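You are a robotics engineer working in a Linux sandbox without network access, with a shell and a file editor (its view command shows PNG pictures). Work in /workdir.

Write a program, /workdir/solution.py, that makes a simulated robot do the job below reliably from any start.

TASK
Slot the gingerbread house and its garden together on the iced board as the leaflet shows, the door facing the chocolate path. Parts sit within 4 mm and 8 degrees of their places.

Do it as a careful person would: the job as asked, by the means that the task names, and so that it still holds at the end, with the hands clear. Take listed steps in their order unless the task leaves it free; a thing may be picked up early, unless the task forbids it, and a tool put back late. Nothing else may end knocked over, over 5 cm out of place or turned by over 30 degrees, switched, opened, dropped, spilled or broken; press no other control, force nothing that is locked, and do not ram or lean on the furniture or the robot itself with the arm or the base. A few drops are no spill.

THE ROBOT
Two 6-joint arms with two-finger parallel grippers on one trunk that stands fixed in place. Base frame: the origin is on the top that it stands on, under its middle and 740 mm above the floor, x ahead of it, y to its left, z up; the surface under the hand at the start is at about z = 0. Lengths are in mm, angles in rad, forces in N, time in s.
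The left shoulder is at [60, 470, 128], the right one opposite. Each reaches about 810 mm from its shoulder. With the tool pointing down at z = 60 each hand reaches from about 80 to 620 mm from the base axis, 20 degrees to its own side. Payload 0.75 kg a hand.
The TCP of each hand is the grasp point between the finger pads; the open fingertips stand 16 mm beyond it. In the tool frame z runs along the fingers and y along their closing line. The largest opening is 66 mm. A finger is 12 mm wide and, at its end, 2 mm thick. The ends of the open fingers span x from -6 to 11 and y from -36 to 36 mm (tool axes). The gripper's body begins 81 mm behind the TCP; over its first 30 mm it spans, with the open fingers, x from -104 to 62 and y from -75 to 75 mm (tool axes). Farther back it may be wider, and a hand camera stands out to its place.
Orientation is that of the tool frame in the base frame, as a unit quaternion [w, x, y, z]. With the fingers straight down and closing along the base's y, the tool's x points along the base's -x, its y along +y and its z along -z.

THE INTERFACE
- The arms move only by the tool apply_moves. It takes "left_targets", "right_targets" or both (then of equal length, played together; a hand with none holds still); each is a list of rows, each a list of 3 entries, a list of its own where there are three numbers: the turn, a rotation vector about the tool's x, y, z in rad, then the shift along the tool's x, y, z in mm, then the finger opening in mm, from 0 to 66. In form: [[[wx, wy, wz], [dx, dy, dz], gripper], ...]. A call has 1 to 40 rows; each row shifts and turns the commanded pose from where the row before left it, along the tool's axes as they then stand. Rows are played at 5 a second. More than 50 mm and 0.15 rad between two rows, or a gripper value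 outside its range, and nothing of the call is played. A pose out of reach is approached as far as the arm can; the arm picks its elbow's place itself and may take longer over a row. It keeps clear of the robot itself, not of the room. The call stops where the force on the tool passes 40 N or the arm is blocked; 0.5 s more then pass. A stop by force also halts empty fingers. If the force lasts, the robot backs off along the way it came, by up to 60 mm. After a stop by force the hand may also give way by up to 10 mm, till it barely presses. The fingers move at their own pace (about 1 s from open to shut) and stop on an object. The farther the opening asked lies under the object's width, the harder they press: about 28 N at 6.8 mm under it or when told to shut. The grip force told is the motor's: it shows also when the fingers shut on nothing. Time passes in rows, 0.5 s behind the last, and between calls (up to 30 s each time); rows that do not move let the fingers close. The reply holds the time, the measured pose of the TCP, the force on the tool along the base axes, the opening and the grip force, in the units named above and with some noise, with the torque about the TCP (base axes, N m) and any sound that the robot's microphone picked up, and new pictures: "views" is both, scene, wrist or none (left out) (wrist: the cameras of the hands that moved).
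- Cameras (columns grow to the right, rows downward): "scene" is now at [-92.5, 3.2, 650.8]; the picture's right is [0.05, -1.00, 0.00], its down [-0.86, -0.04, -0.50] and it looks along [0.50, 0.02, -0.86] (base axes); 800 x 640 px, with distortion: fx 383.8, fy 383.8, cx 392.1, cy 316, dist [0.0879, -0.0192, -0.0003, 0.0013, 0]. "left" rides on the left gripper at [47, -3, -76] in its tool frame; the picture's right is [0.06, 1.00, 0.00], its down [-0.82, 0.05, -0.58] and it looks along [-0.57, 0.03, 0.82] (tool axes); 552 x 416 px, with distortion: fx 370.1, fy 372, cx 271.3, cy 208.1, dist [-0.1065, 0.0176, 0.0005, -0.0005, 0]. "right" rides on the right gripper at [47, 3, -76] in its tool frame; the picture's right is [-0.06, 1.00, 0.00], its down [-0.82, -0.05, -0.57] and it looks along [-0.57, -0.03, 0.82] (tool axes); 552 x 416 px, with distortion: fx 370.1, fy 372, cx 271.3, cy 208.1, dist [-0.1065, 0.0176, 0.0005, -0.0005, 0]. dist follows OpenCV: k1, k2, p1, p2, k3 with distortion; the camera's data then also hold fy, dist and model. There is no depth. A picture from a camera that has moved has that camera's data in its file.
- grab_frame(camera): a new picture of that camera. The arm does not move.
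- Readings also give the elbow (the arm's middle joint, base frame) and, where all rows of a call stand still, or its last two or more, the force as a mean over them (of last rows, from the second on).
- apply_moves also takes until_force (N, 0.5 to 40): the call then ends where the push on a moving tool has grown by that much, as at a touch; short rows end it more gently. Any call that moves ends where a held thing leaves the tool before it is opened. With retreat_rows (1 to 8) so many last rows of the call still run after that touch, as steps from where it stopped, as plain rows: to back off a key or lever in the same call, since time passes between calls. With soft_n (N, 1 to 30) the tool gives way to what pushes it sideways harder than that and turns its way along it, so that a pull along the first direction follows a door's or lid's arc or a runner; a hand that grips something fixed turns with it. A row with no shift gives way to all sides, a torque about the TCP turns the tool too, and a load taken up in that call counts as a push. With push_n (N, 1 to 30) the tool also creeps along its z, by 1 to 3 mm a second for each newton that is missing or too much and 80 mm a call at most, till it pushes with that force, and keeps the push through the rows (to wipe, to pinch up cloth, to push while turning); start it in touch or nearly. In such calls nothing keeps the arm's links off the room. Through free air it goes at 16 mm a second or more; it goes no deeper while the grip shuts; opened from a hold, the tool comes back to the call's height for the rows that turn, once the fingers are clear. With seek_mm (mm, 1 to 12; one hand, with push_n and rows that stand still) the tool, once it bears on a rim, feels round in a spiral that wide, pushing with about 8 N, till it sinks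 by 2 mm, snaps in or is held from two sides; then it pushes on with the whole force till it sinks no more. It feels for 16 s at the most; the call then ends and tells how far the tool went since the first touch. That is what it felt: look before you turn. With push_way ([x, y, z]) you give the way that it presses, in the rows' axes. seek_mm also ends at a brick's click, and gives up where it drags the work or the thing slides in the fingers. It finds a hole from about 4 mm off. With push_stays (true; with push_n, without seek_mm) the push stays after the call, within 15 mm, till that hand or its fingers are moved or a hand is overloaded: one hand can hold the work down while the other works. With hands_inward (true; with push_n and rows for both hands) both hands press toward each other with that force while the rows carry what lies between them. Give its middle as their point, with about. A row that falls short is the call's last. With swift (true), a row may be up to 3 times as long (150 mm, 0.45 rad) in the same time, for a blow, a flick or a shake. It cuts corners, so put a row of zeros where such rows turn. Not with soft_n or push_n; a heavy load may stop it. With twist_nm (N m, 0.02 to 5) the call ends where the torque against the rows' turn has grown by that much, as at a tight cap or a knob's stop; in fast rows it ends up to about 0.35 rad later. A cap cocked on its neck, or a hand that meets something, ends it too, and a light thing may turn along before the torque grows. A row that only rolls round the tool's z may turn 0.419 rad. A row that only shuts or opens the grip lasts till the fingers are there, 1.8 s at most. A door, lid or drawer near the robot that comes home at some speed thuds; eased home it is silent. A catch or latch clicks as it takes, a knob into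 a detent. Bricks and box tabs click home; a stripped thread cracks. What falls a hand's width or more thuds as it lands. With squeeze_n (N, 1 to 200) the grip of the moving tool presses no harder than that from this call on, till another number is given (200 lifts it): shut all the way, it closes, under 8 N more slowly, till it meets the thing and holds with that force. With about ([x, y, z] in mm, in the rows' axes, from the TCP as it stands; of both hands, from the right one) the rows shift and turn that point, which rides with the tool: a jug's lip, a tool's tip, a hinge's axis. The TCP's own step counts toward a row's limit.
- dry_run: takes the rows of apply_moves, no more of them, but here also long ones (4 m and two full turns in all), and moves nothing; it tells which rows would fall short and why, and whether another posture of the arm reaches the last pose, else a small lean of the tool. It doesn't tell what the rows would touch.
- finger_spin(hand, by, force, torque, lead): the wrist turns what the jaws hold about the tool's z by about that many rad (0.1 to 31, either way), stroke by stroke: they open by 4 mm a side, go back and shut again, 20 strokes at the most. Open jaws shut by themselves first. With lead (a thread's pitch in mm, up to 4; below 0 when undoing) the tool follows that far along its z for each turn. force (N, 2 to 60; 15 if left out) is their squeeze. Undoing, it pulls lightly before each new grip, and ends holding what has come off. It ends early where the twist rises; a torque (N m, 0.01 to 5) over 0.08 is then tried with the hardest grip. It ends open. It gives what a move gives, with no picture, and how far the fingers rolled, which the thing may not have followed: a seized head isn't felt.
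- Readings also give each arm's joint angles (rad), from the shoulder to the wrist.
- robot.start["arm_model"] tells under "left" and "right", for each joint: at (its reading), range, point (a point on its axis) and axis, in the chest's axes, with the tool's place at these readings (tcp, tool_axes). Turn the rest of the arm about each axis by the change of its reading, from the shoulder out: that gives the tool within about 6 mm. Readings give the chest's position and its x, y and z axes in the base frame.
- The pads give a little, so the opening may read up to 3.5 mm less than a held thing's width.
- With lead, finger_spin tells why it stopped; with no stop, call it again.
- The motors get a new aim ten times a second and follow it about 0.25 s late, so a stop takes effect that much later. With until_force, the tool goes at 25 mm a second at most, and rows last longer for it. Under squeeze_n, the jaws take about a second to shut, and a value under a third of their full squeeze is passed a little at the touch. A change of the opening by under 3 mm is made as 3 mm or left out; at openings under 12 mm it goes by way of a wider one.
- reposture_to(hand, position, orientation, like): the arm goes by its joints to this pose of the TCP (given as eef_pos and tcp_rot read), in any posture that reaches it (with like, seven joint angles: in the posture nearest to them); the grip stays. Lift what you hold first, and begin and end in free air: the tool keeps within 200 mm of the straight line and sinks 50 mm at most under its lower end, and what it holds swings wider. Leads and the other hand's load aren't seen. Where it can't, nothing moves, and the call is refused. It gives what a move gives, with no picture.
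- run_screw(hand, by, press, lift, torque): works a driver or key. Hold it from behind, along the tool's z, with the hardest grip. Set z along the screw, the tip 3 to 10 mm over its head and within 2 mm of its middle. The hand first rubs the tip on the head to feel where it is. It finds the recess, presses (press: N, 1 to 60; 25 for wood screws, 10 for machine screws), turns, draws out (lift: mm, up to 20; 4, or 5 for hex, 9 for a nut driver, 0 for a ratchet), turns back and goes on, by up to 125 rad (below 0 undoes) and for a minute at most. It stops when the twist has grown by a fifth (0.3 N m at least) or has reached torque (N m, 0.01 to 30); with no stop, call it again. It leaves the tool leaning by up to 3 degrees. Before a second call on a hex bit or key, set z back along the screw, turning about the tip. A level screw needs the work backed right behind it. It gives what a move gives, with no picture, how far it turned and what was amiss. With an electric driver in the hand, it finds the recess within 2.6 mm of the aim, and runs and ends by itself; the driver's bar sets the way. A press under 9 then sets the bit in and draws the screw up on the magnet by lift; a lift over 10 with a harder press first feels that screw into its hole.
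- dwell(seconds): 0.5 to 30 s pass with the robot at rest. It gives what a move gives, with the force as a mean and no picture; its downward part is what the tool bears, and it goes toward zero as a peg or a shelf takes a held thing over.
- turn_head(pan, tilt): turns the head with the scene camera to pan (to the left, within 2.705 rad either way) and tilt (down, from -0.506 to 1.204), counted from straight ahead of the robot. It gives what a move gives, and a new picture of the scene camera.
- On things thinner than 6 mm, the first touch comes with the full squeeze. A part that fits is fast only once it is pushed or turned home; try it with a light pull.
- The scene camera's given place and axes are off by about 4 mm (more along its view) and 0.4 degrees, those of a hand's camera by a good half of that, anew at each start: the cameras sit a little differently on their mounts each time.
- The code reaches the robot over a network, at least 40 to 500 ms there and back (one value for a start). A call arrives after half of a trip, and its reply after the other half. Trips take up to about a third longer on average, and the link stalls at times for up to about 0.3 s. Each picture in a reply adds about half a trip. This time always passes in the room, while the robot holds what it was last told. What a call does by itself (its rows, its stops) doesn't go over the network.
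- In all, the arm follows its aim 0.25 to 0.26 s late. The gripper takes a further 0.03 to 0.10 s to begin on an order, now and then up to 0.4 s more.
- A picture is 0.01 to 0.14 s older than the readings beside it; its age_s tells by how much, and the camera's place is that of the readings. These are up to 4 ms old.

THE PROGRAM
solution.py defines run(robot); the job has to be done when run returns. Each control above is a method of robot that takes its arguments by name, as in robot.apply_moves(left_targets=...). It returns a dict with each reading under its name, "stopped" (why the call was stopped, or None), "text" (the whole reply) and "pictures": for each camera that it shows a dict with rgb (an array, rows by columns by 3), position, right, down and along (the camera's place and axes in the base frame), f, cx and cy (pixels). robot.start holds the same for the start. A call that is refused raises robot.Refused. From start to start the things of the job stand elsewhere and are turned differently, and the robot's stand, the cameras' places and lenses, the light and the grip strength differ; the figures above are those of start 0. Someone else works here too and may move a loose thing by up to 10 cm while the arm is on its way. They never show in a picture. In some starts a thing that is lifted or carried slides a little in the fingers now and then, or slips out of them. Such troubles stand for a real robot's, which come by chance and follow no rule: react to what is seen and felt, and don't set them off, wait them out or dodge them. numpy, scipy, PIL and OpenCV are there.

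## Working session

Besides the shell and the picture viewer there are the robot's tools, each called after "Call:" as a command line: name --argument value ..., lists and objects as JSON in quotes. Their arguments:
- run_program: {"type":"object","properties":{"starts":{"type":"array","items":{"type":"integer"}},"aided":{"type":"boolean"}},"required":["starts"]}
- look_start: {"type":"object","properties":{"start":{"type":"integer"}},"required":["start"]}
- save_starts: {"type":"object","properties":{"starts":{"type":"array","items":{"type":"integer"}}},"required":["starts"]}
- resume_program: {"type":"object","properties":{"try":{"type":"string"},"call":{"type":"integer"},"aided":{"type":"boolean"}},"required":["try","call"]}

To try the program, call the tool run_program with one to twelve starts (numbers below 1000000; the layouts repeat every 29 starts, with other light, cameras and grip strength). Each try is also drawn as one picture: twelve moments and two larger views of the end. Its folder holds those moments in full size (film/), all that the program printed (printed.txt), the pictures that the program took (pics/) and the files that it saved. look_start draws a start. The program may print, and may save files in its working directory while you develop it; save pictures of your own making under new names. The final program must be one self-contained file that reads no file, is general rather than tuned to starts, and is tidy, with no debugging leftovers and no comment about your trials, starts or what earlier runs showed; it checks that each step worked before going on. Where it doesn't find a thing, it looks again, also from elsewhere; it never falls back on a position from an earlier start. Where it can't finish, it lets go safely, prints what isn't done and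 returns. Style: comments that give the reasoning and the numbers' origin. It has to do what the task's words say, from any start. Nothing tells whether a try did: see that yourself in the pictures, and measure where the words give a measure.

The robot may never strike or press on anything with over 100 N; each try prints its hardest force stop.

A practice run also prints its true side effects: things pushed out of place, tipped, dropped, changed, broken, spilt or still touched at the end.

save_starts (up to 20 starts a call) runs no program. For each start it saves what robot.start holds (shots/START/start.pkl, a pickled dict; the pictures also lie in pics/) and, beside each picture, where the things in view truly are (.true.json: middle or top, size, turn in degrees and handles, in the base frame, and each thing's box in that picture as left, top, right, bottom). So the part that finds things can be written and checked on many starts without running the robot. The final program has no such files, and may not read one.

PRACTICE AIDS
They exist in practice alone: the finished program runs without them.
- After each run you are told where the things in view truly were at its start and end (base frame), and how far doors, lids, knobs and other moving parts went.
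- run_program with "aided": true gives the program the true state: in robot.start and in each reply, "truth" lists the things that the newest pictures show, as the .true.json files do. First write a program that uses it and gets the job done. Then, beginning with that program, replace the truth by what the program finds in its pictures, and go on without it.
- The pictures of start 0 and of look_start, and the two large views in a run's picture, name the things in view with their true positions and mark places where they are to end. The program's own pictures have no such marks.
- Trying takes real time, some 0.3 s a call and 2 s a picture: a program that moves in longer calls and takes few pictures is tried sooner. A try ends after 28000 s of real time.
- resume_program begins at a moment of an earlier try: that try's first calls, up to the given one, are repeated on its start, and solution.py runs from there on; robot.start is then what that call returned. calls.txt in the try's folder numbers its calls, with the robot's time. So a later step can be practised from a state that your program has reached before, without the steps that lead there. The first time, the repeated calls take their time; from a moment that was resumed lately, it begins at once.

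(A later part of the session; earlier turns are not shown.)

```bash
cd /workdir && cat src/80_job.py | sed -n 330,430p; cat src/50_arm.py
```

```text
        for _ in range(12):
            try:
                if upset or self.misplaced(self.overview()):
                    self.recover()
                upset = False
                if troubles >= 4:
                    for arm in self.arms:
                        if arm.load:
                            self.lay_down(arm)
                    return
                if not finished():
                    step()
                if finished():
                    return
            except Trouble as trouble:
                print(f"Trying again: {trouble}.")
                troubles, upset = troubles + 1, True

    def clear_board(self):
        """Lollipops that have fallen on or beside the board are laid aside while a hand can still get at them."""
        room = self.room
        place = next(place for place in room.places if place.name == "lollipop")

        def strays():
            return [part for part in room.parts if part.name == place.name and part.known and room.in_the_way(part)]

        for count in reversed(range(len(strays()))):
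            self.persist(lambda: len(strays()) <= count, lambda: self.carry(place, strays(), aside=True))

    def fill(self, place):
        room = self.room
        earlier = room.places[:room.places.index(place)]

        def spares():
            return [part for part in room.parts if part.name == place.name and part.known and part.place not in earlier]

        # A part that bears others stays where it is.
        self.persist(lambda: place.done(room.board) or not place.ready() or place.part and room.bears(place),
                     lambda: self.carry(place, [place.part] if place.part else spares()))

    def inspect(self):
        """Measures all that is on the board once more, since later work may have knocked it.
        Each part has to be in two pictures; what seems amiss in them gets three closer ones."""
        room, views = self.room, []
        for place in [place for place in room.places if place.part]:
            part = place.part
            sights = [view for view in views if len(view.visible_marks(part, room.things())) > 30][-3:]
            for count, distances, doubt in ((2 - len(sights), (230, 290), 1.5), (3, (150, 210), 3)):
                if count > 0:
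                    sights = self.observe(self.nearest_arm(part.middle()), part, count, [room.board], sights, (), distances)
                    views += [view for view in sights if view not in views]
                seen = self.measure(sights, part, place, shift(part.middle()), doubt, 1.5 * doubt)
                if seen and place.done(room.board):
                    break
            else:
                (room.note if seen else room.lose)(part)

    def build(self):
        """Goes through the leaflet, and again for what could not be done or has come undone."""
        room = self.room
        retry(self.begin)
        retry(self.survey)
        room.put_in_order()
        self.clear_board()
        for _ in range(3):
            for place in room.places:
                if not place.done(room.board):
                    self.fill(place)
            retry(self.recover)
            retry(self.inspect)
            if all(place.done(room.board) for place in room.places):
                return

    def withdraw(self):
        """Ends with empty hands, well clear of the work."""
        for arm in self.arms:
            with contextlib.suppress(Trouble):
                if arm.load:
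                    retry(self.lay_down, arm)
                retry(self.go, arm, PARK[arm.side], 66)


def retry(step, *arguments):
    for _ in range(2):
        try:
            return step(*arguments)
        except Trouble as trouble:
            print(f"Trying again: {trouble}.")
    return step(*arguments)


def run(robot):
    builder = Builder(robot)
    try:
        builder.build()
    except Trouble as trouble:
        print(f"Giving up: {trouble}.")
    builder.withdraw()
    missing = [place.name for place in builder.room.places if not place.done(builder.room.board)]
    print("Not in place: " + ", ".join(missing) + "." if missing else "The house and its garden are built.")
# --------------------------------------------------------------------------- moving

SQUEEZE = 7.9       # N; under 8 N the fingers close slowly, and the small biscuits crack at a little over 20
LEVER = np.array([450., 450, 350, 150, 200, 80])        # about how far each joint moves the hand, in mm per rad
BAND_SPREAD = np.array([6, 14, 10, 6, 8, 6]) / 1000     # how much the dead band varies with posture and load


def extent(side, a, b):
    """How far the tool shifts and turns from joint angles a to b, at its fastest rate."""
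    T = forward(side, np.linspace(a, b, 9))
    steps = inverse(T[:-1]) @ T[1:]
    return 8 * norm(steps[:, :3, 3]).max(), max(8 * norm(turn_of(steps)).max(), np.abs(b - a).max())


def dead_band(q):
    """By how much a joint's aim has to lead it before it gives way, backward and forward. This is
    friction as the readings show it, lopsided by the weight that shoulder and elbow carry."""
    reach = UPPER_ARM[0] * np.cos(q[1]) + UPPER_ARM[2] * np.sin(q[1]) + FOREARM * np.sin(q[1] + q[2])
    return np.array([[-3.2, -0.095 * reach, -12.5, -3, -4, -3], [3.2, -3, 0.5, 3, 4.3, 2.5]]) / 1000


class Arm:
    """One arm. Its true joint angles q are the motors' plus offsets that calibration finds."""

    def __init__(self, robot, side, both):
        self.robot, self.side, self.both = robot, side, both
        self.lens = robot.start["pictures"][side]
        self.camera = self.mount = inverse(read_tool(robot.start, side)) @ camera_pose(self.lens)
        self.offset, self.opening = np.zeros(6), 66.0
        self.load = self.grip = None
        self.margin = 35.0      # till it is calibrated, the hand may be 25 mm from where it is read
        self.read(robot.start)
        self.aim, self.band = self.motors, dead_band(self.q)

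    def read(self, reply):
        self.motors = read_joints(reply, self.side)
        self.gap, self.squeeze = reply[self.side + "_finger_gap"], reply[self.side + "_finger_force"]
        self.q = self.motors + self.offset
        self.T = forward(self.side, self.q)

    def solids(self):
        return arm_solids(self.side, self.q, self.gap + 5 * bool(self.load))       # the fingers' roots spread under load

    def clearance(self, q, solids):
        cargo = None if self.load is None else apply(self.load.local, self.load.shape.skin)
        return clearance(self.side, q, self.gap + 2 if self.load else self.opening, solids, cargo)

    def held_by(self):
        """The grip as it has turned out, in an array of one."""
        grips = np.array([self.grip])
        grips["T"], grips["cost"] = inverse(self.load.local), 0
        return grips

    def call(self, control, **arguments):
        try:
            reply = control(**arguments)
        except self.robot.Refused as refusal:
            raise Trouble(f"a move was refused: {refusal}") from refusal
        for arm in self.both:
            arm.read(reply)
        return reply

    def rezero(self):
        """Rows count from the commanded pose, which no reading tells and which drifts by a millimetre
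        every few hundred rows. This sets it anew, to where the joints rest; if refused, it stays as it is."""
        aim = self.motors + dead_band(self.q).mean(0)
        T = forward(self.side, aim)
        x, y, z, w = Rotation.from_matrix(T[:3, :3]).as_quat()
        with contextlib.suppress(Trouble):
            self.call(self.robot.reposture_to, hand=self.side, position=T[:3, 3].tolist(), orientation=[w, x, y, z],
                      like=np.insert(aim * JOINT_SIGN[self.side], 2, 0).tolist())
            self.aim, self.band = aim, dead_band(self.q)

    def play(self, aims, **options):
        """Commands these motor angles, one in each row."""
        for chunk in np.array_split(aims, 1 + (len(aims) - 1) // 40):
            T = forward(self.side, np.vstack([self.aim, chunk]))
            rows = [[turn_of(step).round(8).tolist(), step[:3, 3].round(6).tolist(), self.opening]
                    for step in inverse(T[:-1]) @ T[1:]]
            reply = self.call(self.robot.apply_moves, **{self.side + "_targets": rows}, **options)
            self.aim = chunk[-1]
            if reply["stopped"] or "out of reach" in reply["text"]:
                self.aim = self.motors
                self.rezero()
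                raise Trouble(f"the {self.side} arm stopped: {reply['stopped'] or 'out of reach'}")
        return reply

    def rest(self, rows, **options):
        """Aims at the middle of the dead band, where the joints do not creep."""
        return self.play([self.motors + self.band.mean(0)] * rows, **options)

    def move_fingers(self, opening):
        self.opening = float(opening)
        self.play([self.aim], squeeze_n=SQUEEZE)
        self.call(self.robot.dwell, seconds=1)

    def set_opening(self, opening):
        if abs(opening - self.opening) > 0.1:
            self.rest(1)
            self.move_fingers(opening)

    def grasp(self, width):
        """Under 12 mm the fingers close in steps of some 3 mm till they press hard enough, and on biscuit one step
        too many doubles the force. So they first stop 1.35 mm short of the part, which may take some tries.
        From there the last step gives 11 to 17 N, so far over the squeeze that no further one follows."""
        wide, asked = self.opening, width + 1
        self.rest(1)
        for attempt in range(12):
            if attempt:
                self.move_fingers(min(wide, width + 9) - attempt % 3 * 0.5)
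            self.move_fingers(asked)
            astray = self.gap - (width + 1.35)
            if width > 12 or -0.3 < astray < 0.27 + 0.05 * attempt or astray > 0.5 and self.squeeze > 5:
                break
            asked -= 0.3 * np.clip(astray, -1, 1)
        self.move_fingers(0)

    def travel(self, path, **options):
        """Follows straight lines in joint space, at up to 150 mm/s, easing into each corner."""
        aims = []
        for a, b in zip(path, path[1:]):
            distance, turn = extent(self.side, a, b)
            count = int(max(distance / 30, turn / 0.12)) + 3
            pace = np.minimum(np.minimum(np.arange(count) + 1, count - np.arange(count)), 3)
            forward_share = np.clip(0.5 + (b - a) / 0.04, 0, 1)
            for q in a + np.outer(np.cumsum(pace) / pace.sum(), b - a):
                back, ahead = dead_band(q)
                aims.append(q - self.offset + back + (ahead - back) * forward_share)
        self.play(aims + aims[-1:], **options)
        self.band = dead_band(self.q)

    def miss(self, goal, point):
        return apply(goal, point) - apply(self.T, point)

    def askew(self, goal):
        return norm(turn_of(inverse(self.T) @ goal)) / DEG

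    def nudge(self, goal, point, way, play):
        """One small step toward a tool pose. The robot ignores turns under about 0.6 degrees, so while the
        tool is within play degrees, the three big joints alone keep point (tool axes) on its line along way."""
        step = solve_joints(self.side, goal) - self.q
        J = jacobian(self.side, self.q)
        J[:3] += np.cross(J[3:].T, self.T[:3, :3] @ point).T
        if self.askew(goal) < play:
            miss = self.miss(goal, point)
            onward = (miss @ way) * way
            step = np.linalg.solve(J, np.r_[onward, 0, 0, 0])
            step[:3] += np.linalg.solve(J[:3, :3], miss - onward)
        step /= max(np.abs(step).max() / 0.07, norm(J[:3] @ step) / 15, 1)
        moving, side = np.abs(step) * (norm(J[:3].T) + 60) > 0.3, ((step > 0).astype(int), np.arange(6))
        self.play([self.motors + step * moving + np.where(moving, self.band[side], self.band.mean(0))])
        # The lead that is left over hints at the right one for the next step that way.
        self.band[side] += 0.4 * moving * (self.aim - self.motors - self.band[side])
        self.band = np.clip(self.band, dead_band(self.q) - BAND_SPREAD, dead_band(self.q) + BAND_SPREAD)

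    def settle(self, goal, point, way):
        """Brings point near to its goal, above all across way, the direction in which it will go on."""
        if norm(self.miss(goal, point)) > 10 or self.askew(goal) > 3:
            self.travel([self.q, solve_joints(self.side, goal)])
        self.rezero()
        for _ in range(6):
            miss = self.miss(goal, point)
            if norm(np.cross(miss, way)) < 1.5 and abs(miss @ way) < 3 and self.askew(goal) < 1.2:
                break
            self.nudge(goal, point, way, 0.7)

    def slide(self, goal, point, way, pace, entry=np.inf):
        """Goes along way to goal in steps of pace mm, keeping point on its line, and tells how far short it ended.
        Something has to find its way in entry mm before the goal, so it waits there till it is lined up.
        The arm yields about 3.6 N a mm; giving up after three steps in vain limits the push to some 15 N."""
        stalls = waits = 0
        for _ in range(int(2 * abs(self.miss(goal, point) @ way) / pace) + 20):
            miss = self.miss(goal, point)
            left = miss @ way
            if left < 0.6 or stalls == 3:
                break
            step = min(left, max(left / 3, 2.0), 2.0 if stalls else pace)
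            if left > entry and left - step < entry + 2.5:
                lined_up = norm(np.cross(miss, way)) < 0.6 + 0.08 * waits and self.askew(goal) < 1 + 0.1 * waits
                step = min(left, 4.5) if lined_up and left < entry + 4.5 else left - entry - 2.5
                waits += 1
            self.nudge(shift((step - left) * way) @ goal, point, way, 0.7 if left > entry else 1.5)
            made = left - self.miss(goal, point) @ way
            stalls = (stalls + 1) * (made < 0.3 * step and (step >= 2 or left < entry))
        if stalls:
            self.band = dead_band(self.q)
        return self.miss(goal, point) @ way
```

```bash
cd /workdir && cat src/70_team.py
```

```text
# --------------------------------------------------------------------------- looking and learning

PARK = {side: solve_joints(side, pose(np.diag([-1., 1, -1]), (300, y, 290))) for side, y in (("left", 390), ("right", -390))}
# Where the hands look for a part that the head does not see: behind and beside the board and the stands.
LOOKOUTS = np.array([(450, -200, 0), (300, -160, 0), (400, -380, 0), (470, 30, 0), (380, 220, 0), (430, 400, 0)])
# What calibration has to find for each arm, with its likely size: the joints' offsets
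# (rad; the wrist's make up the task's 2 to 6 degrees) and the camera's seat (mm, rad).
ARM_ERRORS = np.array([0.02, 0.015, 0.015, 0.045, 0.045, 0.045, 2, 2, 2, 0.004, 0.004, 0.004])
BOARD_ERRORS = np.array([6, 6, 0.01, 1e-4, 1e-4, 0.03])


def camera_at(arm, motors, errors):
    return forward(arm.side, motors + errors[..., :6]) @ arm.mount @ twist(errors[..., 6:])


def drift(T, point):
    """The shift of point and the turn that the motion T makes."""
    return np.concatenate([apply(T, point) - point, turn_of(T)], -1)


def slab(height):
    return [(Solid((TABLE[0] + 100, TABLE[2], 0), (TABLE[1], TABLE[3], height)), np.eye(4))]


class Team:
    """Both arms and the cameras, and what they have learnt about the room."""

    def __init__(self, robot):
        self.robot, self.room, self.random, self.arms = robot, Room(), np.random.default_rng(0), []
        self.arms += [Arm(robot, side, self.arms) for side in SHOULDER]
        self.unseen = []                    # stands in for things that are not found yet
        self.scene_seat, self.shoved = np.eye(4), set()

    def other(self, arm):
        return self.arms[arm is self.arms[0]]

    def obstacles(self, arm, *without):
        return solids_of(self.room.things(arm.load, *without)) + self.other(arm).solids() + self.unseen

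    def go(self, arm, q, opening=None, insist=True):
        """Travels to these joint angles; the fingers are at the narrower of the two openings meanwhile.
        Where it has to insist, a third of the usual margin will do."""
        opening = arm.opening if opening is None else opening
        arm.set_opening(min(opening, arm.opening))
        if q is not PARK[arm.side]:
            self.make_way(arm, np.linspace(arm.q, q, 12))
        solids = self.obstacles(arm)
        for share in (1, 0.6, 0.33) if insist else (1,):
            path = plan_path(arm.side, arm.q, q, lambda at: arm.clearance(at, solids), share * arm.margin, self.random)
            if path is not None:
                arm.travel(path)
                return arm.set_opening(opening)
        raise NoWay(f"the {arm.side} arm finds no clear way")

    def park(self, arm):
        if norm((arm.q - PARK[arm.side]) * LEVER) > 40 and not arm.load:
            self.go(arm, PARK[arm.side])

    def make_way(self, arm, q):
        """Parks the other arm if it is idle and near to any of these joint angles of this one."""
        other = self.other(arm)
        if (arm.clearance(q, other.solids()) < np.minimum(arm.clearance(q, []), 35)).any():
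            self.park(other)

    def view(self, picture, T):
        return View(picture, T, [solid for arm in self.arms for solid in arm.solids()])

    def look(self, arm):
        picture = arm.rest(1, views="wrist")["pictures"][arm.side]
        return self.view(picture, arm.T @ arm.camera)

    def overview(self, pan=0.0, tilt=1.0):
        picture = self.arms[0].call(self.robot.turn_head, pan=pan, tilt=tilt)["pictures"]["scene"]
        return self.view(picture, camera_pose(picture) @ self.scene_seat)

    def prospects(self, arm, subject, landmarks, distances, lowest, keep_clear=()):
        """The arm's viewpoints on the subject, and what each would tell."""
        solids = self.obstacles(arm) + list(keep_clear)
        options = viewpoints(arm, subject.middle(), solids, distances, lowest)
        if len(options) < 12:       # at the rim of its reach, it makes do with a farther look
            options = np.vstack([options, viewpoints(arm, subject.middle(), solids, np.add(distances[-1], (60, 130)), lowest)])
        others, body = self.room.things(), self.other(arm).solids()
        cameras = (Camera(arm.lens, T @ arm.camera, hand_solids(T, 66) + body) for T in forward(arm.side, options))
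        return options, np.reshape([information(camera, subject, landmarks, others) for camera in cameras], (-1, 6, 6))

    def tour(self, arm, options, gains, known, regret):
        """Visits one viewpoint after another, always the one that leaves the least regret, and yields its picture.
        known is the information at hand, and gains what each viewpoint adds to it."""
        while len(options):
            best = np.argmin(regret(known + gains) + norm((options - arm.q) * LEVER) / 3000)
            try:
                self.go(arm, options[best], arm.opening if arm.load else 66, insist=False)
                known = known + gains[best]
                yield self.look(arm)
            except NoWay:
                pass
            options, gains = np.delete(options, best, 0), np.delete(gains, best, 0)

    def observe(self, arm, subject, count, landmarks=(), views=(), keep_clear=(), distances=(150, 210), lowest=12):
        """Adds count close pictures of the subject to views; a turn weighs as much as the shift it makes 60 mm away."""
        options, gains = self.prospects(arm, subject, list(landmarks), distances, lowest, keep_clear)
        known = np.diag(np.repeat([4, 0.1], 3) ** -2) + sum(
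            information(view, subject, list(landmarks), self.room.things()) for view in views)

        def regret(H):
            return np.sqrt(np.diagonal(np.linalg.inv(H), 0, 1, 2) @ np.repeat([1, 60 ** 2], 3))

        return list(views) + list(itertools.islice(self.tour(arm, options, gains, known, regret), count))

    def calibrate(self):
        """Each hand photographs the board in six postures, chosen to tell its errors apart. The board's
        place and both arms' errors are then those with which all these pictures agree."""
        board, sightings = self.room.board, []
        middle, first_guess = board.middle(), board.T
        for arm in self.arms:
            options, gains = self.prospects(arm, board, [], (200, 330), 28)
            moved = camera_at(arm, options[:, None], np.diag(ARM_ERRORS)) @ inverse(camera_at(arm, options, np.zeros(12)))[:, None]
            slopes = drift(moved.reshape(-1, 4, 4), middle).reshape(-1, 12, 6)
            gains = 8 * slopes @ gains @ np.swapaxes(slopes, 1, 2)
            tour = self.tour(arm, options, gains, np.eye(12), lambda H: -np.linalg.slogdet(H)[1] / 3)
            for view in itertools.islice(tour, 11):
                seen = Thing("board", board.shape, board.T)
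                astray = twist(self.random.normal(size=(20000, 6)) * np.repeat([10, 3 * DEG], 3))
                if hunt([view], seen, [], view.T @ astray @ inverse(view.T) @ board.T, 4, 2, np.inf, 4) > 0.5:
                    weight = np.linalg.cholesky(8 * information(view, seen, [], []))
                    sightings.append((arm, arm.motors, inverse(view.T) @ seen.T, weight))
                    self.adjust(sightings, first_guess)
                if sum(sighting[0] is arm for sighting in sightings) == 6:
                    break
            else:
                raise Trouble(f"the {arm.side} hand's camera does not find the board")
            self.park(arm)
        for arm in self.arms:
            arm.margin = 14.0

    def adjust(self, sightings, first_guess):
        board, middle = self.room.board, self.room.board.middle()

        def unpack(x):
            errors = x * np.r_[ARM_ERRORS, ARM_ERRORS, BOARD_ERRORS]
            return dict(zip(self.arms, (errors[:12], errors[12:24]))), first_guess @ twist(errors[24:])

        def residuals(x):
            errors, T = unpack(x)
            return np.concatenate([x] + [drift(camera_at(arm, motors, errors[arm]) @ seen @ inverse(T), middle) @ weight
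                                         for arm, motors, seen, weight in sightings])

        errors, board.T = unpack(least_squares(residuals, np.zeros(30), loss="soft_l1", f_scale=2).x)
        for arm in self.arms:
            arm.offset, arm.camera = errors[arm][:6], arm.mount @ twist(errors[arm][6:])

    def register(self, view, shifts=1.5, turns=0.4):
        """Corrects the camera's pose by the board, and tells if enough of that is in its picture."""
        board = self.room.board
        seen, others = Thing("board", board.shape, board.T), self.room.things(board)
        if len(view.visible_marks(seen, others)) < 25:
            return False
        if locate([view], seen, others, Doubt(seen, view.T, shifts, turns)) < 0.35:
            raise Trouble("the board is not where it was")
        view.T = board.T @ inverse(seen.T) @ view.T
        return True

    def pinpoint(self, views, part, frame, shifts, turns):
        """Corrects the part's pose by the pictures; if they suit it poorly, it is sought farther off."""
        others, before, results = self.room.things(), part.T, []
        for widen in (1, 2.5):
            part.T = before
            doubt = Doubt(part, frame, np.multiply(shifts, widen), np.multiply(turns, widen))
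            results.append((locate(views, part, others, doubt) - 0.02 * widen, part.T))
            if results[0][0] > 0.6:
                break
        support, T = max(results, key=lambda result: result[0])
        part.T = T if support > FOUND else before
        return support > FOUND

    def begin(self):
        """Nothing but the leaflet is over 130 mm high, so the arms can get out of the picture once that is found."""
        for arm in self.arms:
            arm.rezero()
        picture = self.robot.start["pictures"]["scene"]
        self.room.find_fitting(self.view(picture, camera_pose(picture)), self.room.leaflet)
        self.unseen = slab(130)
        self.find_fittings()
        self.unseen = slab(90)
        self.calibrate()
        view = self.overview()
        told = view.T
        self.register(view, 4, 0.4)
        self.scene_seat = inverse(told) @ view.T

    def find_fittings(self):
        room = self.room
        for arm in self.arms:
            self.park(arm)
        for pan, tilt in ((0, 1.0), (0.4, 0.9), (-0.4, 0.9), (0, 0.7)):
            view = self.overview(pan, tilt)
            if all([room.find_fitting(view, thing) for thing in (room.board, room.leaflet, room.rack, room.tray)]):
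                return view
        raise Trouble("the board, the leaflet, the rack or the tray is not to be seen")

    def nearest_arm(self, point):
        """The arm to look at point with; the other one gets out of the picture."""
        arm = min(self.arms, key=lambda arm: norm(SHOULDER[arm.side] - point) + 400 * bool(arm.load))
        self.park(self.other(arm))
        return arm

    def misplaced(self, view):
        """The resting parts that this overview should show and does not."""
        things = self.room.things()
        sights = [(part, *view.support(part, things)) for part in self.room.parts if part.known and not part.holder()]
        return [part for part, support, count in sights if count > 20 and support < 0.2]

    def survey(self):
        """Checks everything in an overview, and goes close to each patch that could be a missing part."""
        room, self.unseen = self.room, []
        views = [self.find_fittings()]
        for part in self.misplaced(views[0]):
            room.lose(part)
        self.unseen, visited = slab(90), [np.zeros(3)]
        if room.tray in room.rough:
            # From afar a fence fits about as well one picket (14.4 mm) to the side.
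            tray = room.tray.T
            close = self.observe(self.nearest_arm(tray[:3, 3]), Part("fence", tray), 2, distances=(200, 260), lowest=28)
            spots = apply(tray, grid(np.arange(-20, 21, 2), np.arange(-8, 9, 2), [0]))
            if close and room.seek_fitting(close, room.tray, spots, turn_of(tray)[2] / DEG + np.arange(-3, 4)):
                room.rough.remove(room.tray)
        lookouts = list(LOOKOUTS)
        while not all(part.known for part in room.parts) and len(visited) < 12:
            spots = np.vstack([room.suspects(view) for view in views])
            spots = spots[norm(spots[:, None] - visited).min(1) > 25]
            if len(spots):
                visited.append(spots[0])
                views += self.identify(spots[0])
            elif lookouts:
                spot = lookouts.pop(0)
                views += self.observe(self.nearest_arm(spot), Part("roof panel", shift(spot)), 1, distances=(260, 330), lowest=60)
            else:
                break
        self.unseen = []

    def identify(self, spot):
        """Finds out which of the missing parts lies near spot, and returns the pictures taken for it."""
        room, arm = self.room, self.nearest_arm(spot)

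        def look_at(subject, count, views=()):
            views = self.observe(arm, subject, count, views=views, distances=(200, 240), lowest=28 if views else 44)
            for view in views[-count:]:
                fit([view], room.things(), room.things(), [camera_doubt(view)])
            return views

        views = look_at(Part("chimney", shift(spot - 15 * Z)), 2)
        missing = {part.name: part for part in room.parts if not part.known}.values()
        if views:
            room.refit(views, room.leaflet)
            score, part = max(((room.find_part(views, part, spot, 50), part) for part in missing), key=lambda s: s[0])
            if 0.35 < score < 0.7:
                views = look_at(part, 1, views)
                score = room.find_part(views, part, apply(part.T, part.kind.spot), 25)
            if score > 0.5:
                room.note(part)
        return views
```

```bash
cd /workdir && cat src/40_room.py
```

```text
# --------------------------------------------------------------------------- the room

class Kind:
    """What is known of one sort of part: its shape, how it can rest, and where it can be pinched.
    A pinch is a point, the line along which the fingers close, the width there and a cost."""

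    def __init__(self, shape, faces=(), pinches=(), rests=(np.eye(4), FLAT), stable=None, twin_sides=True, red_spot=None):
        self.shape, self.rests, self.stable = shape, rests, stable or rests       # it is set down in the stable ones only
        self.can_lie, self.foot = np.ptp(shape.skin[:, 1]) < 10, np.ptp(shape.skin[shape.skin[:, 2] < 10, 0])
        self.heft = np.prod(np.sort(np.ptp(shape.skin, axis=0))[1:]) / 12000       # about 1 for a wall
        self.spot, self.colour = (shape.middle(), BROWN) if red_spot is None else (np.array(red_spot), RED)
        self.turns = spin(Z, [0, 180] if twin_sides else [0])
        self.pinches = [((x, 0, z), Y, 8.0, 0.0) for x, z in faces] + list(pinches)

    def lies(self, T):
        return self.can_lie and abs(T[2, 2]) < 0.7


def both_sides(*points):
    return [(sense * x, z) for x, z in points for sense in (-1, 1)]


def across(x, z, width):
    """A pinch on the rim, for a part that lies flat. It holds less surely than one on the faces."""
    return (x, 0, z), X, width, 1.5


GABLE_GRIPS = dict(faces=[(0, 98), (0, 85)] + both_sides((22, 84), (42, 66), (52, 50), (28, 12)),
                   pinches=[across(-57.3, 28, 15.4), across(57.3, 28, 15.4)])
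KINDS = {
    "wall": Kind(wall_shape(), [(0, 74), (0, 60), (0, 16)] + both_sides((20, 72), (45, 30)),
                 [across(-53.3, 60, 17.4), across(53.3, 60, 17.4)]),
    "door gable": Kind(gable_shape(True), **GABLE_GRIPS),
    "window gable": Kind(gable_shape(False), **GABLE_GRIPS),
    "roof panel": Kind(roof_shape(), rests=[np.eye(4), spin(Y, 155), spin(Y, -158)], stable=[np.eye(4)], twin_sides=False,
                       pinches=[((50, 0, z), rot(Z, angle * DEG) @ X, 20, cost)
                                for angle in range(0, 180, 30) for z, cost in ((17, 0), (20, 0.5))]
                       + [((x, y, 4), Z, 8, 3) for x, y in ((16, 0), (76, 0), (46, -55), (46, 55))]),
    "chimney": Kind(chimney_shape(), rests=[np.eye(4), FLAT, spin(Y, 90), spin(X, 180)],
                    stable=[np.eye(4), FLAT, spin(Y, 90)],
                    pinches=[((0, 0, z), way, width, 0) for z in (30, 22) for way, width in ((Y, 28), (X, 38))]),
    "tree": Kind(tree_shape(), [(0, 76), (0, 54), (0, 32), (0, 11)], [across(0, 10, 24), across(0, 45, 40), across(0, 67, 28.6)]),
    "man": Kind(man_shape(), [(0, 78), (0, 58), (0, 42), (0, 10)], [across(0, 46, 24.6), across(0, 79, 24.6)]),
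    "snowman": Kind(snowman_shape(), [(0, 78), (0, 62), (0, 36), (0, 12)], [across(0, 34, 41.6), across(0, 62, 29.6)]),
    "lollipop": Kind(lollipop_shape(), red_spot=(0, 0, 58), stable=[FLAT],
                     rests=[spin(X, lean) @ spin(Z, roll) for lean in range(40, 125, 16) for roll in range(0, 180, 30)],
                     pinches=[((x, 0, 60), Y, 9, abs(x) / 12) for x in (0, -12, 12)]
                     + [((0, 0, 58), rot(Y, angle * DEG) @ X, 30, 0.7 + abs(angle) / 60) for angle in (-45, -22, 0, 22, 45)]
                     + [((0, 0, z), rot(Z, angle * DEG) @ X, 6.5, cost)
                        for angle in (0, 15, 45, 90, 135, 165) for z, cost in ((33, 0.7), (15, 1.5))]),
    "fence": Kind(fence_shape(), [(0, 33), (0, 12)] + both_sides((20, 30)), [across(0, 6, 52)]),
}

# The kit comes packed: which part stands in which slot (x, y) of the rack and the tray.
RACK_SLOTS = [("wall", 0, -100), ("wall", 0, -50), ("door gable", 0, 0), ("window gable", 0, 50),
              ("snowman", 120, -100), ("man", 120, -50), ("tree", 120, 0), ("tree", 120, 50)]
TRAY_SLOTS = [("fence", 0, 0), ("fence", 0, 50)]
TRAY_HOLES = [(-32, -57), (20, -57)]
SLOT_FLOOR = 8.0
LOOSE = ["roof panel", "roof panel", "chimney", "lollipop", "lollipop"]
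TABLE = (60, 620, -560, 560)        # the part of the table that the hands can work on
FOUND = 0.42                        # support from which a thing counts as seen; plain wood gives 0.1 to 0.3


class Place:
    """Where a part belongs, in the board's axes. It goes in along its own z, from depth mm up; entry mm
    before the end, point (its own axes) has to find the way. Anchors are the places and spots that it sits on."""

    def __init__(self, name, T, depth=SLOT_DEPTH, point=(0, 0, 0), anchors=(), entry=None, flat=False):
        self.name, self.T, self.point, self.anchors = name, T, np.array(point, float), anchors
        self.depth, self.entry, self.flat, self.part = depth, entry or depth, flat, None

    def up(self, goal):
        return Z if self.flat else goal[:3, 2]

    def ready(self):
        return all(anchor.part for anchor, _ in self.anchors)

    def goal(self, board):
        """Its pose in the room, moved along with the anchors: they have some play in their own slots."""
        if not self.anchors or not self.ready():
            return board.T @ self.T
        spots = np.array([spot for _, spot in self.anchors], float)
        moved = np.array([apply(place.part.local @ inverse(place.T), spot) for place, spot in self.anchors])
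        span, middle = spots[1] - spots[0], spots.mean(0)
        turn = np.cross(span, moved[1] - moved[0])[2] / (span @ span)
        return board.T @ pose(rot(Z, turn), (*moved.mean(0)[:2], middle[2])) @ shift(-middle) @ self.T

    def miss(self, part, board):
        """How far the part is from this place: mm at its middle or its foot, and degrees."""
        errors = inverse(board.T @ self.T) @ part.T @ part.kind.turns
        error = errors[norm(turn_of(errors)).argmin()]
        points = np.array([part.shape.middle(), self.point])
        return norm(apply(error, points) - points).max(), norm(turn_of(error)) / DEG

    def done(self, board):
        return self.part is not None and np.less(self.miss(self.part, board), (4, 8)).all()


def leaflet_steps():
    """The leaflet's nine steps. The slots were measured on the board, which they are marked out on."""
    def in_slots(name, *spots, yaw=0):
        return [Place(name, level(x, y, BOARD_TOP - SLOT_DEPTH, yaw)) for x, y in spots]

    walls = in_slots("wall", (-45, 35), (45, 35), yaw=90)
    gables = [Place(name, level(0, y, BOARD_TOP), 80, (0, 0, 40), [(wall, (wall.T[0, 3], y, 80)) for wall in walls], 42)
              for name, y in (("door gable", -5), ("window gable", 75))]
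    roofs = [Place("roof panel", level(0, 35, BOARD_TOP + APEX, yaw) @ spin(Y, SLOPE) @ shift(X), 16, (30, 0, 0),
                   [(gable, (x, gable.T[1, 3], 130)) for gable in gables]) for yaw, x in ((0, 30), (180, -30))]
    chimney = Place("chimney", level(0, 35, 142.6), 10, (0, 0, 5), [(roof, (0, y, 148)) for roof, y in zip(roofs, (-35, 105))])
    return [walls, gables, roofs, [chimney], in_slots("tree", (-116, 60), (116, 60)),
            in_slots("man", (-112, -45)) + in_slots("snowman", (112, -45)),
            in_slots("lollipop", (-36, -75), (36, -75)), in_slots("fence", (-98, -100), (98, -100))]


class Part(Thing):
    def __init__(self, name, T=np.eye(4), parent=None):
        super().__init__(name, KINDS[name].shape, T, parent)
        self.kind, self.place, self.known = KINDS[name], None, False

    def holder(self):
        return self.parent if isinstance(self.parent, Arm) else None


class Room:
    """Where everything is thought to be."""

    def __init__(self):
        self.board, self.leaflet = Thing("board", board_shape()), Thing("leaflet", leaflet_shape())
        self.rack = Thing("rack", stand_shape(-78, 163, -131, 76))
        self.tray = Thing("tray", stand_shape(-57, 198, -161, 71))
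        self.fittings, self.rough = [], set()       # those found so far, and those seen only from afar
        self.slots = [(name, level(x, y, SLOT_FLOOR), stand) for stand, slots in
                      ((self.rack, RACK_SLOTS), (self.tray, TRAY_SLOTS)) for name, x, y in slots]
        self.parts = [Part(*slot) for slot in self.slots] + [Part(name) for name in LOOSE]
        self.steps = leaflet_steps()
        self.places = list(itertools.chain(*self.steps))
        self.slots += [(place.name, place.T, self.board) for place in self.places]
        self.slots += [("lollipop", level(x, y, SLOT_FLOOR, yaw), self.tray) for x, y in TRAY_HOLES for yaw in range(0, 180, 15)]

    def things(self, *without):
        return [thing for thing in self.fittings + [p for p in self.parts if p.known] if thing not in without]

    def put_in_order(self):
        """Within a step the place farther from the tray goes first, so that the nearer one can serve as a stopover."""
        self.places = [place for step in self.steps
                       for place in sorted(step, key=lambda place: -(self.board.T @ place.T)[:2, 3].sum())]

    def forerunners(self, place):
        """The parts that will be built in before this place's turn."""
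        return [Part(other.name, self.board.T @ other.T) for other in self.places[:self.places.index(place)]]

    def bears(self, place):
        return any(anchor is place and other.part for other in self.places for anchor, _ in other.anchors)

    def free_slots(self, part):
        """Where the part can stand in the garden for a while; a round hole takes it at any turn."""
        stops = []
        for place in self.places:
            slack = KINDS[place.name].foot - part.kind.foot
            if place.name == part.name == "lollipop":
                stops += list(place.T @ spin(Z, np.arange(0, 180, 30)))
            elif not place.anchors and part.kind.can_lie and part.kind.foot > 20 and -1 < slack < 30:
                spare = max(round(slack / 2) - 3, 0)
                stops += [place.T @ shift(along * X) for along in {0, -spare, spare}]
        stops = np.reshape(stops, (-1, 4, 4))
        stops = stops[overlap(part.shape, shift(SLOT_DEPTH * Z) @ self.board.T @ stops, self.things(part, self.board)) < -3]
        return [Place(part.name, T) for T in stops]

    def in_the_way(self, part):
        """Whether a loose part lies on the board or so near that the garden would hem it in."""
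        near = gaps(apply(part.T, part.shape.skin)[None], 0, self.board.solids())[0] < 30
        return bool(part.holder()) or near and part.kind.lies(part.T)

    def relief(self, without):
        """A function for the height of what lies under points: a stand, the board, a flat part or the table."""
        xs, ys = np.arange(TABLE[0] - 90, TABLE[1] + 90, 2), np.arange(TABLE[2] - 90, TABLE[3] + 90, 2)
        heights = np.zeros((len(xs), len(ys)))
        for thing in self.things(without, self.leaflet):
            points = apply(thing.T, thing.shape.skin)
            if points[:, 2].max() < 50:
                top = np.median(points[points[:, 2] > np.median(points[:, 2]) - 0.1, 2])
                cover = np.zeros(heights.shape, np.uint8)
                cv2.fillConvexPoly(cover, cv2.convexHull(np.int32((points[:, 1::-1] - (ys[0], xs[0])) / 2)), 1)
                heights = np.maximum(heights, cv2.erode(cover, np.ones((5, 5))) * top)
        limit = np.array(heights.shape) - 1
        return lambda at: heights[tuple(np.moveaxis(np.clip((at[..., :2] - (xs[0], ys[0])) / 2, 0, limit).astype(int), -1, 0))]

    def suspects(self, view):
        """Patches of biscuit brown or sweet red that nothing known accounts for, largest first: points 15 mm over the table."""
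        patches = view.discounting(self.things()).patches([BROWN, RED])
        _, _, sizes, middles = cv2.connectedComponentsWithStats(cv2.morphologyEx(patches, cv2.MORPH_CLOSE, np.ones((3, 3))))
        rays = np.column_stack([(middles - view.centre) / view.focal, np.ones(len(middles))]) @ view.T[:3, :3].T
        depths = (15 - view.T[2, 3]) / np.minimum(rays[:, 2], -1e-3)
        points, areas = view.T[:3, 3] + rays * depths[:, None], sizes[:, cv2.CC_STAT_AREA] * (depths / view.focal[0]) ** 2
        # A sweet on a wall covers some 40 square mm, a lollipop's disc 250 to 700.
        keep = (areas > 130) & (points[:, :2] > TABLE[::2]).all(1) & (points[:, :2] < TABLE[1::2]).all(1)
        keep &= ~hidden(points - 30 * X, view.T[:3, 3], self.leaflet.solids(), 0)
        keep[0] = False
        return points[keep][np.argsort(-areas[keep])]

    def pick(self, part, arm):
        self.lose(part)
        part.ride(arm)
        part.known, arm.load = True, part

    def lose(self, part):
        if part.place:
            part.place.part = part.place = None
        part.ride(None)
        part.known = False

    def note(self, part):
        """Notes what a part that is at rest rides on, and the place that it sits in."""
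        self.lose(part)
        part.known = True
        for stand in (self.board, self.rack, self.tray):
            if stand.shape.solids[0][0].distance(apply(inverse(stand.T), part.middle() * (1, 1, 0))) < 1:
                part.ride(stand)
        for place in self.places:
            if place.name == part.name and not place.part and np.less(place.miss(part, self.board), (15, 20)).all():
                part.place, place.part = place, part

    def group(self, thing):
        """A fitting with all that is slotted into it as one thing, and the other things."""
        members = [thing] + [part for part in self.parts if part.parent is thing and (part.place or part.name not in LOOSE)]
        return Thing(thing.name, joined(members, thing.T), thing.T), self.things(*members)

    def refit(self, views, thing):
        """Follows a small shift of a fitting, if that plainly suits the pictures better, and tells if it was seen."""
        group, others = self.group(thing)
        before = joint_support(views, group, others)
        after = locate(views, group, others, Doubt(group, group.T, (3, 3, 0.05), (0.02, 0.02, 1)))
        if after > max(FOUND, before + 0.05):
            thing.T = flattened(group.T)
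        return max(before, after) > FOUND

    def seek_fitting(self, views, thing, spots, yaws):
        """Seeks a fitting at all these spots and turns, and tells if it was seen."""
        group, others = self.group(thing)
        poses = (shift(spots)[:, None] @ spin(Z, yaws)).reshape(-1, 4, 4)
        seen = hunt([view.discounting(others) for view in views], group, others, poses, (4, 4, 1), (0.2, 0.2, 2), 8) > 0.3
        if seen:
            thing.T = flattened(group.T)
        return seen

    def find_fitting(self, view, thing):
        """Finds the board, the leaflet or a stand in an overview, and tells if its place is known.
        A stand is told by what it carries; when it is empty, it no longer matters."""
        riders = [part for part in self.parts if part.parent is thing and part.name not in LOOSE]
        stand = thing in (self.rack, self.tray)
        if thing in self.fittings and (self.refit([view], thing) or stand and not riders):
            return True
        step = 4.5 if stand else 8.5
        spots = grid(np.arange(TABLE[0], TABLE[1] + 60, step), np.arange(*TABLE[2:], step), [0])
        if stand:
            spots = spots[view.discounting(self.group(thing)[1]).near_patch(spots + 30 * Z, BROWN, 20)]
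        if self.seek_fitting([view], thing, spots, np.arange(0, 360, 5) if thing is self.board else np.arange(-135, -44, 3.5)):
            self.fittings += [thing] * (thing not in self.fittings)
            self.rough.add(thing)
            for part in riders:
                part.known = True
        return thing in self.fittings

    def find_part(self, views, part, near, radius):
        """Seeks a part within radius of near, in any way that it can have come to rest, and tells its score."""
        views, ground, kind = [view.discounting(self.things(part)) for view in views], self.relief(part), part.kind

        def plausible(points):
            return np.all([view.near_patch(points, kind.colour, 10 if kind.can_lie else 22) for view in views], 0)

        spots = grid(*2 * [np.arange(-radius, radius, 4)], [0]) + (*near[:2], 0)
        spots = spots[np.any([plausible(spots + height * Z) for height in (5, 20, 35, 50, 65)], 0)]
        poses = [np.array([part.T] + [stand.T @ T for name, T, stand in self.slots if name == part.name])]
        for turned in (spin(Z, np.arange(0, 360, 9))[:, None] @ np.array(kind.rests) @ shift(-kind.spot)).reshape(-1, 4, 4):
            feet = spots[:, None] + apply(turned, part.shape.skin[::1 + len(part.shape.skin) // 30])
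            settled = spots + Z * (ground(feet) - feet[..., 2]).max(1)[:, None]
            poses.append(shift(settled) @ turned)
        poses = np.concatenate(poses)
        return hunt(views, part, self.things(part), poses[plausible(apply(poses, kind.spot))], 2.5, 6, 11)
```

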